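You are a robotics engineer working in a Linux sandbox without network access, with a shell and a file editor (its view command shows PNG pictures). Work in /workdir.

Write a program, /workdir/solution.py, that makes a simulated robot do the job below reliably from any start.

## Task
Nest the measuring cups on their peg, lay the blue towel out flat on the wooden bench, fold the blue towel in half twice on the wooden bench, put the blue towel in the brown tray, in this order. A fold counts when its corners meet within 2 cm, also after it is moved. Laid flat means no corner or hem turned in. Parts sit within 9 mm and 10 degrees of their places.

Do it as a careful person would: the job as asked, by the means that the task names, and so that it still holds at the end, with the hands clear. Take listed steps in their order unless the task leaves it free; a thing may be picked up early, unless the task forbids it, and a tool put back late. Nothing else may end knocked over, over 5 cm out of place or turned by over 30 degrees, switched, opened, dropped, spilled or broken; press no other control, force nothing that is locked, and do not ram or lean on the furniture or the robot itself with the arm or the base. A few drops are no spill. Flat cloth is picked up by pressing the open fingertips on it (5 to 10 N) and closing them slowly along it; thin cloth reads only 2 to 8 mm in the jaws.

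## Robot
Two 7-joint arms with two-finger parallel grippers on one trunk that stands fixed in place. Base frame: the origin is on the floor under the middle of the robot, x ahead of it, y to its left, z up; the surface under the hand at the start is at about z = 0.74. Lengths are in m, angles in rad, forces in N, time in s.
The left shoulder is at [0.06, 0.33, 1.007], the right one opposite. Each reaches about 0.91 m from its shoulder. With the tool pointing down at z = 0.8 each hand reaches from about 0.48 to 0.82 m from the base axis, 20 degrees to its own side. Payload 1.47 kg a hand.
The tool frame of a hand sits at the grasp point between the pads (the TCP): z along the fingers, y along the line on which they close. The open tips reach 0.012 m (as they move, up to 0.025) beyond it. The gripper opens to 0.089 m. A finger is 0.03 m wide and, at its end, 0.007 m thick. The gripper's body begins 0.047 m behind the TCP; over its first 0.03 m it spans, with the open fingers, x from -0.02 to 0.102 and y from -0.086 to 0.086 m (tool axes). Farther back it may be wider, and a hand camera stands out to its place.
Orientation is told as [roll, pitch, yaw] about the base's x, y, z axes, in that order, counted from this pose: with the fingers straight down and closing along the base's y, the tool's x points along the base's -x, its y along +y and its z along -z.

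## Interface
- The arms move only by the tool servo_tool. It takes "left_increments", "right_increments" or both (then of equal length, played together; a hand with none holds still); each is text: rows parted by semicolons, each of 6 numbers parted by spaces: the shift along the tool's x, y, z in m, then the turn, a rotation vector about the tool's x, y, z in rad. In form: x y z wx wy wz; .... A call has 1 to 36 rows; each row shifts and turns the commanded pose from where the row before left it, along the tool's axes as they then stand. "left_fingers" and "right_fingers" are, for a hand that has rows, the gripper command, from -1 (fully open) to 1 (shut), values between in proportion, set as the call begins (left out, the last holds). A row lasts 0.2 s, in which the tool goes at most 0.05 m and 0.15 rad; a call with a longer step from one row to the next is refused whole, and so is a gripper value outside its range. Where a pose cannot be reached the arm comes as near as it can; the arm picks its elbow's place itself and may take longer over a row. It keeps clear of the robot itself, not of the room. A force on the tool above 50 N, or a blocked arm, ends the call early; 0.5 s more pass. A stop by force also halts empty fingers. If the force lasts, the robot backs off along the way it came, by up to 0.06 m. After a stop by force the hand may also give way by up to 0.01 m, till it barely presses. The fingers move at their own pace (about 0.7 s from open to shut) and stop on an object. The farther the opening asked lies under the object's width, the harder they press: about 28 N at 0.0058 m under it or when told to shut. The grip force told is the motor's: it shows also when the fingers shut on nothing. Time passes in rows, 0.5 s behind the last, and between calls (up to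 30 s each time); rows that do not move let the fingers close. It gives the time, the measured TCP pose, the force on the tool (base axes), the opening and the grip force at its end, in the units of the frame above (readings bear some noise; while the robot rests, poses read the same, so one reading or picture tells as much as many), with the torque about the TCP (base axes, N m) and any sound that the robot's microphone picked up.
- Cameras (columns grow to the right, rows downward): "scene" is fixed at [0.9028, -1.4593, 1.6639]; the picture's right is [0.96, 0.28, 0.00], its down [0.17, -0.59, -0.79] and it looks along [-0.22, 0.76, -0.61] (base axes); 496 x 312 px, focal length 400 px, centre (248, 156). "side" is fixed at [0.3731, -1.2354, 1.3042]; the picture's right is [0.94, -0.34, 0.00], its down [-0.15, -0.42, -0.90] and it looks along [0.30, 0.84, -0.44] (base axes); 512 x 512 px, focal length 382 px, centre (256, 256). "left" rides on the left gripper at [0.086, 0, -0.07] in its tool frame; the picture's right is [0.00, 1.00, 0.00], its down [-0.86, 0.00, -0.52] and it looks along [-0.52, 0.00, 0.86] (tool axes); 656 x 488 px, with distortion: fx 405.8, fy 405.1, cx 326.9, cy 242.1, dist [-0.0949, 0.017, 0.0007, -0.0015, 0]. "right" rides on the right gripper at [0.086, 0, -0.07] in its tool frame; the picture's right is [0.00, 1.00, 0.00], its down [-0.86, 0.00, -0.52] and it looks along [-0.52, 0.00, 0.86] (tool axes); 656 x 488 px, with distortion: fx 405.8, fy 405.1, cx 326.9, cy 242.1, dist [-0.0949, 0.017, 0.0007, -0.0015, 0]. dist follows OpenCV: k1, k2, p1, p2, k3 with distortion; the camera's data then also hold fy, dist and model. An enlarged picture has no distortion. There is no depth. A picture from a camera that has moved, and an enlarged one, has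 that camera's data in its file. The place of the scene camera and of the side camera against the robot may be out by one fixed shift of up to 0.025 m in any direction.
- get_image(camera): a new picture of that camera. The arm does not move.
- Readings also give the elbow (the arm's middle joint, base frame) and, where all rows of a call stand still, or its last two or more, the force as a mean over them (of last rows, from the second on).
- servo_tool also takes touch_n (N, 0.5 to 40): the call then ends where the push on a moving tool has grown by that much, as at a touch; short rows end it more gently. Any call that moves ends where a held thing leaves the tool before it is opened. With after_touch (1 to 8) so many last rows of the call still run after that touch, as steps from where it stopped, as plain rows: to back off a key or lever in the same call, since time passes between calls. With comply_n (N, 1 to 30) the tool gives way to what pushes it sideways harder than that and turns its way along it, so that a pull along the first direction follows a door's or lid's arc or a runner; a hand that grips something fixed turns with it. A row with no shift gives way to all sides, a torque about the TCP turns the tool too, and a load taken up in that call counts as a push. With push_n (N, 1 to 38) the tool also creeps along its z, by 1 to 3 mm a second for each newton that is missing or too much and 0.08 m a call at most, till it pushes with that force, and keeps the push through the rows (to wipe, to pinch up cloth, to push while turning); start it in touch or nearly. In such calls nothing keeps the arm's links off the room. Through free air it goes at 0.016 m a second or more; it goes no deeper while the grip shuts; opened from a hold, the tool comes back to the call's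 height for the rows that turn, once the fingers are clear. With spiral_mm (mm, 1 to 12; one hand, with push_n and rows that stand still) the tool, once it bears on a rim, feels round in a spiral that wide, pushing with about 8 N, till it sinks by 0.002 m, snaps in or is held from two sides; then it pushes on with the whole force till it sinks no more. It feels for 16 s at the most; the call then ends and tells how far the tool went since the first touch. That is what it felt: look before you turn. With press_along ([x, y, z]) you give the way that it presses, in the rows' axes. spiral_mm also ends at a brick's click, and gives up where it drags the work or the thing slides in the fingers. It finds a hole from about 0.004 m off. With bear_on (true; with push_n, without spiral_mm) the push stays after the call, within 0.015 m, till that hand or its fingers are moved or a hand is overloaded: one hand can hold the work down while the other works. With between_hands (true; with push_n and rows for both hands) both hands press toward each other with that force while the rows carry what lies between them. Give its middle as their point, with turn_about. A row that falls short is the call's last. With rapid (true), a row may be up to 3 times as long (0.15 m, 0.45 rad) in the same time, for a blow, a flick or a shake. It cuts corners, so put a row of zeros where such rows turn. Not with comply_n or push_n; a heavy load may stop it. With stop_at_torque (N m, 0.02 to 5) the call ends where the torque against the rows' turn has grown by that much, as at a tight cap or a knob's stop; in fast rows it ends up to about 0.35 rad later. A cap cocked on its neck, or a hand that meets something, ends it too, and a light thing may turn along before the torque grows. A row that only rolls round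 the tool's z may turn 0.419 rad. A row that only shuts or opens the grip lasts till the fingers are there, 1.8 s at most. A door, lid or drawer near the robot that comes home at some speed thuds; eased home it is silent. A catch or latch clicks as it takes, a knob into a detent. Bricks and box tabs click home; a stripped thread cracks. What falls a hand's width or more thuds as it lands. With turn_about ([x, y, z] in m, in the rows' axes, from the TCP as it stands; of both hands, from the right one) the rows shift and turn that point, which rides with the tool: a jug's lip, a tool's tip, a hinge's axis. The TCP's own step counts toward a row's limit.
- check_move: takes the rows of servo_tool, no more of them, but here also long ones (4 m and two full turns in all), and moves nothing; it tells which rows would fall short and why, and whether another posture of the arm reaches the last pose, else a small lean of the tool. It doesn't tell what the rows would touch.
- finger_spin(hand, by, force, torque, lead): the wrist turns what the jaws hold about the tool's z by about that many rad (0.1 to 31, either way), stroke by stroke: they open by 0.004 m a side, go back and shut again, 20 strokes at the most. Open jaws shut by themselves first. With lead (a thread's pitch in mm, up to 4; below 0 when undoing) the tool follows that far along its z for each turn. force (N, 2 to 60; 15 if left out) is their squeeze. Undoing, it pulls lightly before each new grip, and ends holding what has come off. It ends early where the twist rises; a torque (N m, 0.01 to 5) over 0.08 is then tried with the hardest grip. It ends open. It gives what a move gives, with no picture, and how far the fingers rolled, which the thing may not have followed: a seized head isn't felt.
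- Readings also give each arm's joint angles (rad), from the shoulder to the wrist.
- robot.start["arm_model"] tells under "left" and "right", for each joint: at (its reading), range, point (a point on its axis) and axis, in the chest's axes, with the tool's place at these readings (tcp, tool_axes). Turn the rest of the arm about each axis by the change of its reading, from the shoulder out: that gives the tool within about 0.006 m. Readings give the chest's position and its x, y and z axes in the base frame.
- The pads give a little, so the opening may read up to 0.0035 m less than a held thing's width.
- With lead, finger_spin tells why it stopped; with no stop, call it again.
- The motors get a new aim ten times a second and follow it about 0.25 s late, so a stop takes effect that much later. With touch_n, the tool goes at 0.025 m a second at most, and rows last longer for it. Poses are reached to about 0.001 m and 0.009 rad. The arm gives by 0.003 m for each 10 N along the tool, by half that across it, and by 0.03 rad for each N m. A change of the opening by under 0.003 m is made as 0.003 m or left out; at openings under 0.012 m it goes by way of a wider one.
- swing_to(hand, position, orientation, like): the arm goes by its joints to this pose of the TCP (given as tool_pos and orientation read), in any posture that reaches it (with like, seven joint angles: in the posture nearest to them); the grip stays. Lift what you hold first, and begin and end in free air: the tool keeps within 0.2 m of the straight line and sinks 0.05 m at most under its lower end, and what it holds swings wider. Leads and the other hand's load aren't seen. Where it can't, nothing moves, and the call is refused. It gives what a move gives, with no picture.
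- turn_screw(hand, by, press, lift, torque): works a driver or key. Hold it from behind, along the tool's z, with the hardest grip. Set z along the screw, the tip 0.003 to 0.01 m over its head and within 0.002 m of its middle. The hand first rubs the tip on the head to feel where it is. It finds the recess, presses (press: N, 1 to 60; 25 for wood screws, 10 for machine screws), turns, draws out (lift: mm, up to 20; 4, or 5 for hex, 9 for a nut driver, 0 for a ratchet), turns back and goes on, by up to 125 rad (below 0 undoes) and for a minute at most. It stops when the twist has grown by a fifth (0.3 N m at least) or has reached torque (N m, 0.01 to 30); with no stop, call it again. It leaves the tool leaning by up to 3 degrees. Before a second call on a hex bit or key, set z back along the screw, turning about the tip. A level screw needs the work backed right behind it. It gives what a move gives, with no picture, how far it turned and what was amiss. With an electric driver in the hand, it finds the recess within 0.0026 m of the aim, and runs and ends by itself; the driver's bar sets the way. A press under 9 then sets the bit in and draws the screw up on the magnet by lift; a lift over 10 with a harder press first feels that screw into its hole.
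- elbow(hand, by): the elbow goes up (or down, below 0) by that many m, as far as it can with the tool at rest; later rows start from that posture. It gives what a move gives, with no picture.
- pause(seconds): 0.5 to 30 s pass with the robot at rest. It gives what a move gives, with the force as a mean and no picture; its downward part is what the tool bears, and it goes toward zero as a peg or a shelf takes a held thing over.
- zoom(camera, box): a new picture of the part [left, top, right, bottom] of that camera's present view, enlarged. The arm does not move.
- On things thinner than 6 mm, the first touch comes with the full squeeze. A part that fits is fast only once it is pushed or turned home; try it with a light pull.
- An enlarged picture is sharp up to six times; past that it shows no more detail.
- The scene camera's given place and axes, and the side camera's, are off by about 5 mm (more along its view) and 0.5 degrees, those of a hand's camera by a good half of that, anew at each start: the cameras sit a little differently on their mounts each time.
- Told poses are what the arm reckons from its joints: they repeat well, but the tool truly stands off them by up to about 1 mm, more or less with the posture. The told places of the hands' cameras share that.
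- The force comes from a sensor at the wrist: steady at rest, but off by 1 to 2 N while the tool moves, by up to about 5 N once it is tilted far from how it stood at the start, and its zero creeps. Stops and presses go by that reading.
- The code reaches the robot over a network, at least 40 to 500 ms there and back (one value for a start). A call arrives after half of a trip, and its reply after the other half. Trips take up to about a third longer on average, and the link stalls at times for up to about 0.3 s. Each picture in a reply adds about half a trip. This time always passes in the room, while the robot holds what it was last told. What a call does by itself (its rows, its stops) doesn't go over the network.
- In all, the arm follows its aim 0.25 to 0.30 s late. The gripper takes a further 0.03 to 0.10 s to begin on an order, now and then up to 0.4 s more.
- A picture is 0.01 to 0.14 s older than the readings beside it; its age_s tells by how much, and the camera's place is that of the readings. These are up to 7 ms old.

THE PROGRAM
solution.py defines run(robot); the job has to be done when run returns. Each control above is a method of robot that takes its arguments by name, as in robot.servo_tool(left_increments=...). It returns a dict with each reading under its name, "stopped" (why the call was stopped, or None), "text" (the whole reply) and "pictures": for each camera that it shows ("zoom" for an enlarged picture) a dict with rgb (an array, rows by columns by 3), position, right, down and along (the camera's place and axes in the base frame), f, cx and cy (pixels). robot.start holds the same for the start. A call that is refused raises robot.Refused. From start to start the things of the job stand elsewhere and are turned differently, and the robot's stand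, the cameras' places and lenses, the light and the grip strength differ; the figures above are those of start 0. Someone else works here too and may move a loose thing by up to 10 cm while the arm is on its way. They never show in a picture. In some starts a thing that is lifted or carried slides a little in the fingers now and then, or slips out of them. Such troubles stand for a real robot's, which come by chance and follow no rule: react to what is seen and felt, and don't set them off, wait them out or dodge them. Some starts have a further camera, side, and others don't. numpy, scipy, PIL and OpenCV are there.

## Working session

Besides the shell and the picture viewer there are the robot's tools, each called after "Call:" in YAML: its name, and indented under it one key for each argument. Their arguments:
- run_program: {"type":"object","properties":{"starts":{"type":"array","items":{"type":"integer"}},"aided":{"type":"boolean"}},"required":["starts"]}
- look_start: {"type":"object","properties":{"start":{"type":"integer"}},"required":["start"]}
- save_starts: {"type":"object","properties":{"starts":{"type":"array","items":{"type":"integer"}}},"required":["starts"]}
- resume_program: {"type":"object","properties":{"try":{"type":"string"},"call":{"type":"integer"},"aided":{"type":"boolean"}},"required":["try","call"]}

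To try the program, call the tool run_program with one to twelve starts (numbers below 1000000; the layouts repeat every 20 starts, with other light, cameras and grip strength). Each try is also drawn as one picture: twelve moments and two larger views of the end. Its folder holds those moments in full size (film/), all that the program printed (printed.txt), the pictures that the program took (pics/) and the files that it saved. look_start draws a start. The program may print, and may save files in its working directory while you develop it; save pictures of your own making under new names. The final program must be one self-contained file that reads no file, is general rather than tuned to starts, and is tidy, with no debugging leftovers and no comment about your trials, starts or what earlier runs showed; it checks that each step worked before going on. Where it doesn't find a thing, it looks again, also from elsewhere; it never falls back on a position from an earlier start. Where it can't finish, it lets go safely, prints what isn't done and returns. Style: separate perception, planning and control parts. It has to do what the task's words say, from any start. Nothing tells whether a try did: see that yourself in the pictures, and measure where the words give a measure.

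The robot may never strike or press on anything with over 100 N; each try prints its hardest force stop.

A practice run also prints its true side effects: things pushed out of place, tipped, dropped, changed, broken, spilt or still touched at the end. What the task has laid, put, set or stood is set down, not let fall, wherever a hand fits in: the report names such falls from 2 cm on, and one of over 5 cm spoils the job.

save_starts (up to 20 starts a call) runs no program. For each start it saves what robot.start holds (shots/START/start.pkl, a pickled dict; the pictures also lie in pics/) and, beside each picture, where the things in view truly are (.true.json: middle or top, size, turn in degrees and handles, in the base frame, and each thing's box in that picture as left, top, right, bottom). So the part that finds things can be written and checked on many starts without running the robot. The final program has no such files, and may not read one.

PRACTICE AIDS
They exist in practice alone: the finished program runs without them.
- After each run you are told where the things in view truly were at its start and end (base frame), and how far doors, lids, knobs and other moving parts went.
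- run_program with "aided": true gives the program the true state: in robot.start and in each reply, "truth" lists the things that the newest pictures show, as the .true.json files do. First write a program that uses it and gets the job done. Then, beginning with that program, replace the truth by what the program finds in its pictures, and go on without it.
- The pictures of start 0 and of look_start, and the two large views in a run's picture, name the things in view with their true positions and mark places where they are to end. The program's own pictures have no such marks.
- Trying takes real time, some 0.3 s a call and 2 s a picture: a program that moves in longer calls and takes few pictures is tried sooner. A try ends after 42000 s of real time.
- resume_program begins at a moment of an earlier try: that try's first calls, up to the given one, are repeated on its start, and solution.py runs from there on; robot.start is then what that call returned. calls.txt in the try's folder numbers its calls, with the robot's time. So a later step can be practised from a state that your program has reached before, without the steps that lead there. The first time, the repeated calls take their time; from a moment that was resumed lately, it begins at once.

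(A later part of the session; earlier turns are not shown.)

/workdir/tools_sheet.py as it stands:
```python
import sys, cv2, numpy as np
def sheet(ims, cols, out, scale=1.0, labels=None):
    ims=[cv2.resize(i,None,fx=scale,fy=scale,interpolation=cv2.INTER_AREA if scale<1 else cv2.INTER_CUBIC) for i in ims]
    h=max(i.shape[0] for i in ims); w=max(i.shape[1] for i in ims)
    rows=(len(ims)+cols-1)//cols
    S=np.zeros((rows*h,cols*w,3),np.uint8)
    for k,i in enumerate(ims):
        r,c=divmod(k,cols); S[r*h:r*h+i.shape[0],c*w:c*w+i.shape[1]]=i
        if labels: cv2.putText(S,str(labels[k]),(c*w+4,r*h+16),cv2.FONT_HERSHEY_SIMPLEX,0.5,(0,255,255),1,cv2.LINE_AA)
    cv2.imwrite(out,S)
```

```bash
cd /workdir; ls -R runs/002_start0; cat runs/002_start0/printed.txt | head -90 | cut -c1-600; cat runs/002_start0/calls.txt | cut -c1-200
```

```text
runs/002_start0:
calls.txt
film
film.png
pics
printed.txt
solution.py

runs/002_start0/film:
00_0s.png
01_0s.png
02_6s.png
03_6s.png
04_6s.png
05_12s.png
06_12s.png
07_16s.png
08_16s.png
09_16s.png
10_16s.png
11_16s.png

runs/002_start0/pics:
000_left.json
000_left.png
000_right.json
000_right.png
000_scene.json
000_scene.png
000_side.json
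000_side.png
002_left.json
002_left.png
003_zoom.json
003_zoom.png
005_left.json
005_left.png
008_left.json
008_left.png
015_side.json
015_side.png
016_scene.json
016_scene.png
017_zoom.json
017_zoom.png
['Refused', 'start']
dict_keys(['teal measuring cup', 'yellow measuring cup', 'pink measuring cup', 'orange measuring cup', 'white measuring cup', 'blue towel', 'wooden bench', 'linen tray', 'cup board'])
move left [0.42 0.2  0.98] -> [0.4204, 0.1996, 0.98] [-0.005, 0.499, -0.007] F [1.2, -0.2, 0.1] op 0.0888 None [] t 1.4 wall 1.1
time: 1.4
left_tool_pos: [0.4204, 0.1996, 0.98]
left_orientation: [-0.005, 0.499, -0.007]
left_contact_force: [1.2, -0.2, 0.1]
left_moment: [0.01, 0.15, 0.0]
left_opening: 0.0888
left_gripper_force: 0.0
left_joint angles: [0.86, 0.127, -0.632, 1.862, 0.18, 1.667, -2.96]
left_elbow: [0.1348, 0.2898, 1.292]
right_tool_pos: [0.4309, -0.1695, 1.0186]
right_orientation: [0.002, -0.002, 0.0]
right_contact_force: [-0.2, -0.1, -0.3]
right_moment: [0.01, -0.03, 0.0]
right_opening: 0.0888
right_gripper_force: 0.1
right_joint angles: [1.442, -0.421, -0.881, 2.14, -0.333, 1.293, -2.443]
right_elbow: [0.089, -0.424, 1.2879]
left joints allow a turn about the tool's z of: [0.0, -6.283]
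chest position: [0.0002, -0.0001, 1.0071]
chest axes: [[1.0, 0.0, 0.0], [0.0, 1.0, 0.0001], [0.0, -0.0001, 1.0]]
dict_keys(['stopped', 'text', 'time', 'left_tool_pos', 'left_orientation', 'left_contact_force', 'left_moment', 'left_opening', 'left_gripper_force', 'left_joint angles', 'left_elbow', 'right_tool_pos', 'right_orientation', 'right_contact_force', 'right_moment', 'right_opening', 'right_gripper_force', 'right_joint angles', 'right_elbow', "left joints allow a turn about the tool's z of", 'chest position', 'chest axes', 'truth', 'pictures'])
taken 0.9773130416870117
dict_keys(['stopped', 'text', 'taken', 'truth', 'pictures'])
2.39 times; it has an f, cx and cy of its own 0.6603603363037109 {'position': array([0.3771, 0.1999, 1.0826]), 'right': array([ 0.0043,  1.    , -0.003 ]), 'down': array([ 0.9989, -0.0041,  0.0471]), 'along': array([ 0.0471, -0.0031, -0.9989]), 'f': 970.8, 'cx': 331.8, 'cy': 348.3, 'age_s': 0.105, 'rgb': (489, 656, 3)}
move left [0.36  0.175 0.88 ] -> [0.3596, 0.176, 0.88] [0.005, 0.002, 0.007] F [0.0, -0.1, 0.1] op 0.0888 None [] t 3.1 wall 1.1
move left [0.36 0.23 0.86] -> [0.3596, 0.2198, 0.863] [0.0, 0.004, -1.332] F [-0.1, 0.0, 0.0] op 0.0888 None [] t 6.3 wall 2.3
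move left [0.36 0.33 1.05] -> [0.3593, 0.3312, 1.0507] [-0.003, -0.007, 0.002] F [0.0, 0.0, 0.0] op 0.0888 None [] t 9.1 wall 1.9
move right [ 0.412 -0.174  0.85 ] -> [0.4121, -0.1748, 0.8499] [0.0, 0.002, 0.0] F [0.0, 0.0, -0.1] op 0.0888 None [] t 10.8 wall 1.1
move right [ 0.412 -0.174  0.775] -> [0.4125, -0.1736, 0.7756] [0.0, 0.002, 0.002] F [-0.2, -0.2, 0.6] op 0.0888 None [] t 11.8 wall 2.5
move right [ 0.412 -0.174  0.775] -> [0.4114, -0.1733, 0.7751] [0.002, -0.002, 0.002] F [-0.1, 0.0, 1.0] op 0.0612 None [] t 12.6 wall 4.1
move right [ 0.45  -0.174  1.25 ] -> [0.4492, -0.1732, 1.25] [-0.003, -0.005, -0.002] F [0.0, -0.2, 0.0] op 0.0 None [] t 15.8 wall 7.7
time: 15.8
left_tool_pos: [0.3593, 0.3308, 1.0503]
left_orientation: [-0.003, -0.005, 0.0]
left_contact_force: [0.0, 0.1, 0.1]
left_moment: [-0.01, 0.0, -0.01]
left_opening: 0.0888
left_gripper_force: 0.0
left_joint angles: [1.717, -1.442, -0.737, 2.239, -0.88, 2.086, -2.08]
left_elbow: [0.1371, 0.607, 1.083]
right_tool_pos: [0.4492, -0.1732, 1.25]
right_orientation: [-0.003, -0.005, -0.002]
right_contact_force: [0.0, -0.2, 0.0]
right_moment: [0.04, -0.01, 0.0]
right_opening: 0.0
right_gripper_force: 22.8
right_joint angles: [1.452, -0.007, -1.058, 1.204, -0.012, 1.937, -2.751]
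right_elbow: [0.1081, -0.3121, 1.3]
right joints allow a turn about the tool's z of: [5.76, -0.175]
chest position: [0.0002, 0.0001, 1.0071]
chest axes: [[1.0, 0.0, 0.0], [0.0, 1.0, 0.0], [0.0, 0.0, 1.0]]
[{'name': 'teal measuring cup', 'centre': [0.438, 0.175, 0.784], 'size': [0.104, 0.155, 0.064], 'yaw': -91.0, 'tilt': 0, 'foot_top_z': [0.752, 0.816]}, {'name': 'yellow measuring cup', 'centre': [0.403, 0.354, 0.772], 'size': [0.09, 0.148, 0.04], 'yaw': -114.0, 'tilt': 0, 'foot_top_z': [0.752, 0.792]}, {'name': 'pink measuring cup', 'centre': [0.585, 0.193, 0.772], 'size': [0.076, 0.141, 0.04], 'yaw': 179.0, 'tilt': 0, 'foot_top_z': [0.752, 0.792]}, {'name': 'orange measuring cup', 'centre': [0.678, 0.066, 0.756], 'size': [0.063, 0.135, 0.04], 'yaw': 1.0, 'tilt': 19, 'foot_top_z': [0.714, 0.79
1 1.4 s servo_tool
2 1.5 s get_image
3 1.7 s zoom
4 3.1 s servo_tool
5 3.2 s get_image
6 6.3 s servo_tool
7 6.4 s get_image
8 9.1 s servo_tool
9 10.8 s servo_tool
10 11.8 s servo_tool
11 12.6 s servo_tool
12 15.8 s servo_tool
13 15.9 s get_image
14 16.0 s get_image
15 16.2 s zoom
```

View /workdir/runs/002_start0/film.png

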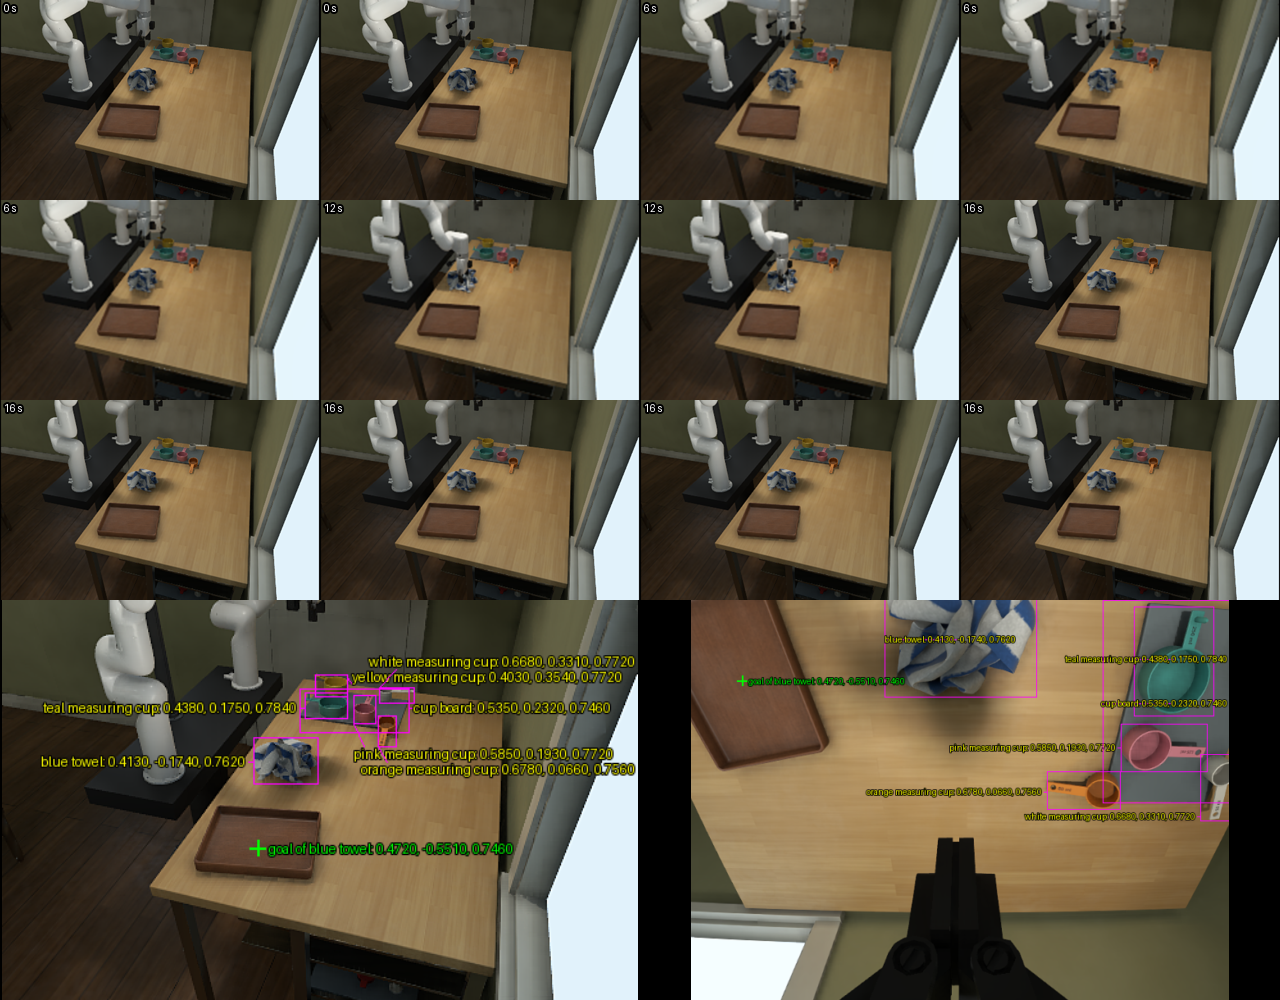

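```bash
cd /workdir; python3 -c "
from tools_sheet import *
ims=[cv2.imread(f'runs/002_start0/pics/{n}.png') for n in ['002_left','003_zoom','005_left','008_left']]
sheet(ims,2,'tmp/a.png',1.2)
"
```

```text
(no output)
```

View /workdir/tmp/a.png

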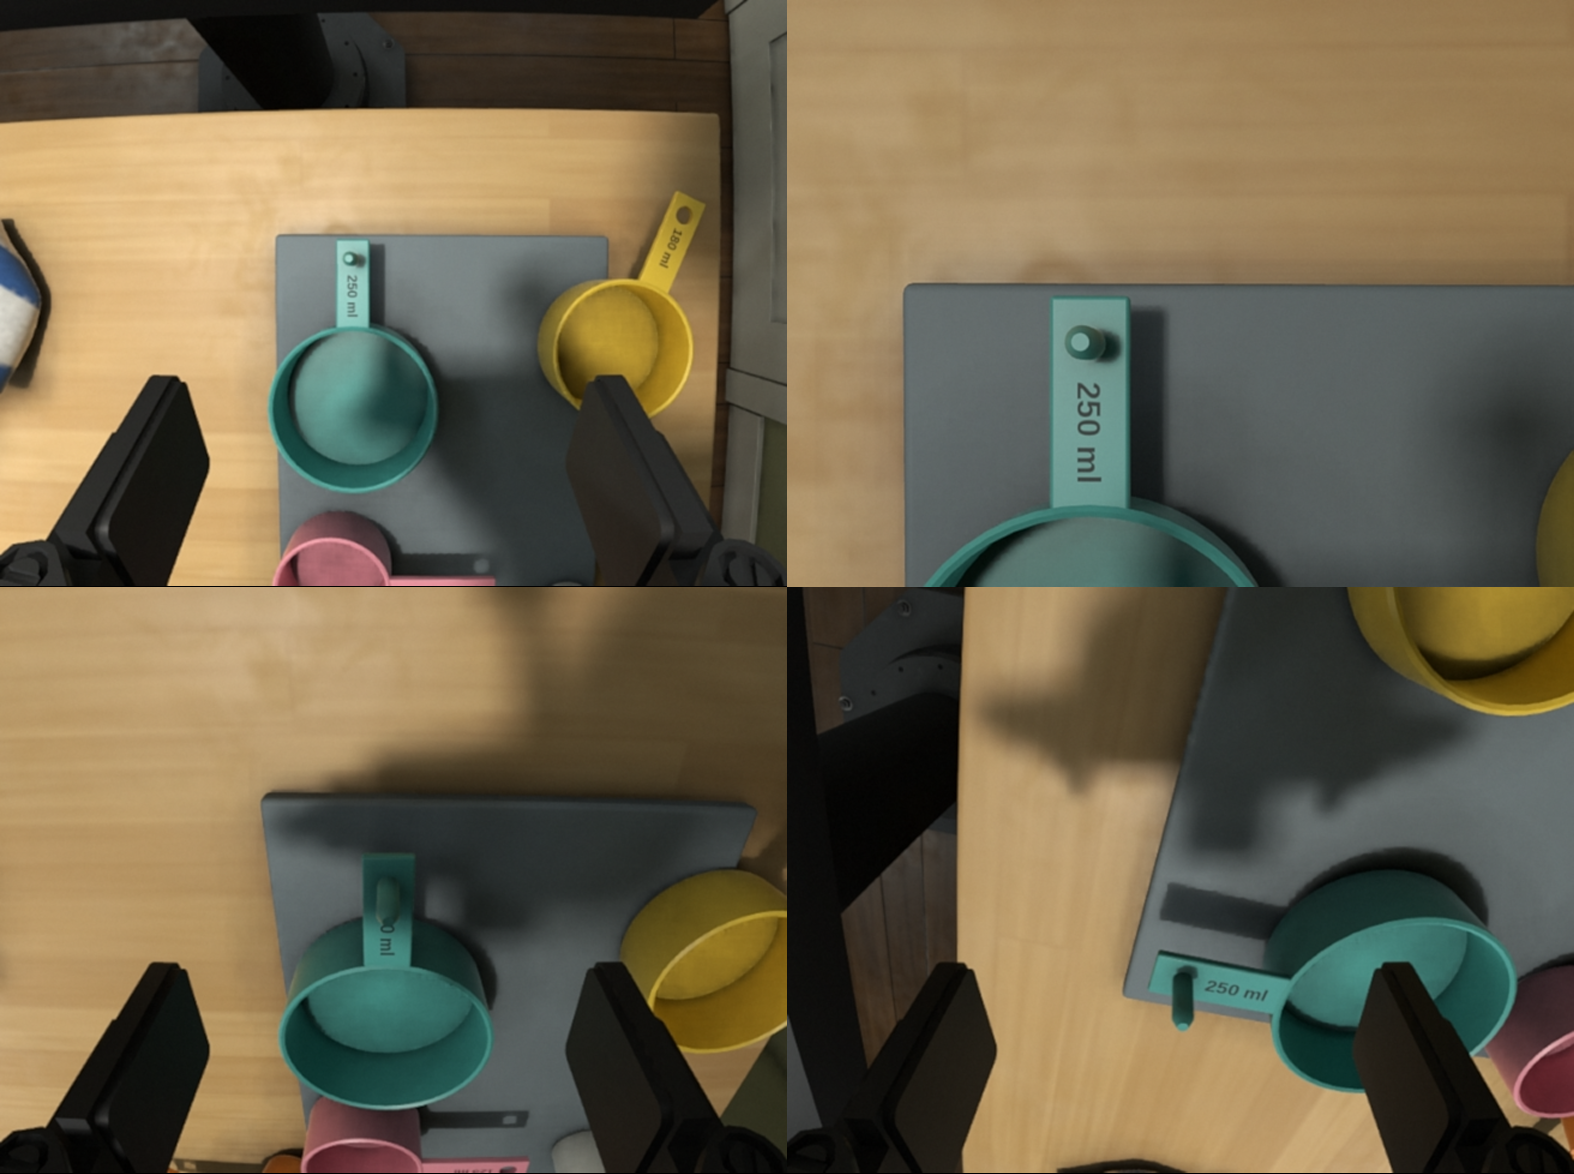

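```bash
cd /workdir; cat > dev/base.py <<'E'
import time, pickle, os
import numpy as np, cv2
from scipy.spatial.transform import Rotation as Rot
np.set_printoptions(precision=4, suppress=True, linewidth=200)
DOWN = np.diag([-1.0, 1.0, -1.0])
def rot_from_rpy(rpy): return Rot.from_euler('xyz', rpy).as_matrix() @ DOWN
def rpy_from_rot(R): return Rot.from_matrix(R @ DOWN).as_euler('xyz')
def down(yaw=0.0, pitch=0.0, roll=0.0): return rot_from_rpy([roll, pitch, yaw])
class Ctl:
    def __init__(s, robot):
        s.r = robot; s.last = robot.start; s.cmd={h:s.pose(h) for h in ('left','right')}
    def pose(s, h):
        return np.array(s.last[h+'_tool_pos']), rot_from_rpy(s.last[h+'_orientation'])
    def rows(s, p0, R0, p1, R1, n):
        out=[]; rv=Rot.from_matrix(R0.T@R1).as_rotvec()/n; R=R0
        for i in range(n):
            out.append(np.r_[R.T@((p1-p0)/n), rv]); R=R@Rot.from_rotvec(rv).as_matrix()
        return out
    def txt(s,rows): return '; '.join(' '.join('%.6f'%v for v in r) for r in rows)
    def show(s,what,h,t):
        L=s.last
        print(what,h,'->',L[h+'_tool_pos'],L[h+'_orientation'],'F',L[h+'_contact_force'],'op',L[h+'_opening'],L[h+'_gripper_force'],'q',L[h+'_joint angles'],L['stopped'],'t',L['time'],'wall %.1f'%(time.time()-t))
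    def move(s, h, p, R=None, step=0.04, turn=0.14, fingers=None, **kw):
        p0,R0=s.cmd[h]; R=R0 if R is None else R; p=np.array(p,float)
        n=int(max(1,np.ceil(np.linalg.norm(p-p0)/step),np.ceil(Rot.from_matrix(R0.T@R).magnitude()/turn)))
        rows=s.rows(p0,R0,p,R,n)
        for i in range(0,n,36):
            a={h+'_increments':s.txt(rows[i:i+36])}
            if fingers is not None: a[h+'_fingers']=fingers
            t=time.time(); s.last=s.r.servo_tool(**a,**kw)
            s.show('move %s %s'%(p,rpy_from_rot(R)),h,t)
        s.cmd[h]=(p,R)
        if s.last['stopped'] or np.linalg.norm(s.pose(h)[0]-p)>0.004: s.cmd[h]=s.pose(h); print(s.last['text'][:300] if s.last['stopped'] else 'short')
        return s.last
    def grip(s,h,v,n=1,**kw):
        t=time.time(); s.last=s.r.servo_tool(**{h+'_increments':s.txt([np.zeros(6)]*n),h+'_fingers':v},**kw); s.show('grip',h,t); return s.last
    def swing(s,h,p,R,**kw):
        t=time.time(); s.last=s.r.swing_to(hand=h,position=list(map(float,p)),orientation=list(map(float,rpy_from_rot(R))),**kw); s.show('swing %s'%np.array(p),h,t); s.cmd[h]=s.pose(h); return s.last
    def towel(s,cam='scene'):
        r=s.r.get_image(camera=cam)
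        for t in r.get('truth',[]):
            if 'towel' in t['name']: print('TOWEL',t); return t
E
cat dev/base.py > solution.py; cat >> solution.py <<'E'
def run(robot):
    c=Ctl(robot)
    print(os.getcwd(), os.listdir('.'), os.cpu_count(), time.time())
    T={t['name']:t for t in robot.start['truth']}
    tw=T['blue towel']; x,y,_=tw['centre']
    c.move('right',[x,y,0.85],down(0,0.0))
    c.move('right',[x,y,0.772],down(0,0.0))
    c.grip('right',1)
    c.move('right',[0.5,-0.1,1.2],down(0,-0.5))
    c.towel('side'); c.towel('scene'); c.towel('right')
    c.move('left',[0.45,0.3,1.05],down(-np.pi/2+0.3,0.0))
    c.move('left',[0.45,0.3,1.05],down(-np.pi/2+0.3,-0.9))
    c.towel('left')
    print(time.time())
E
```

```text
(no output)
```

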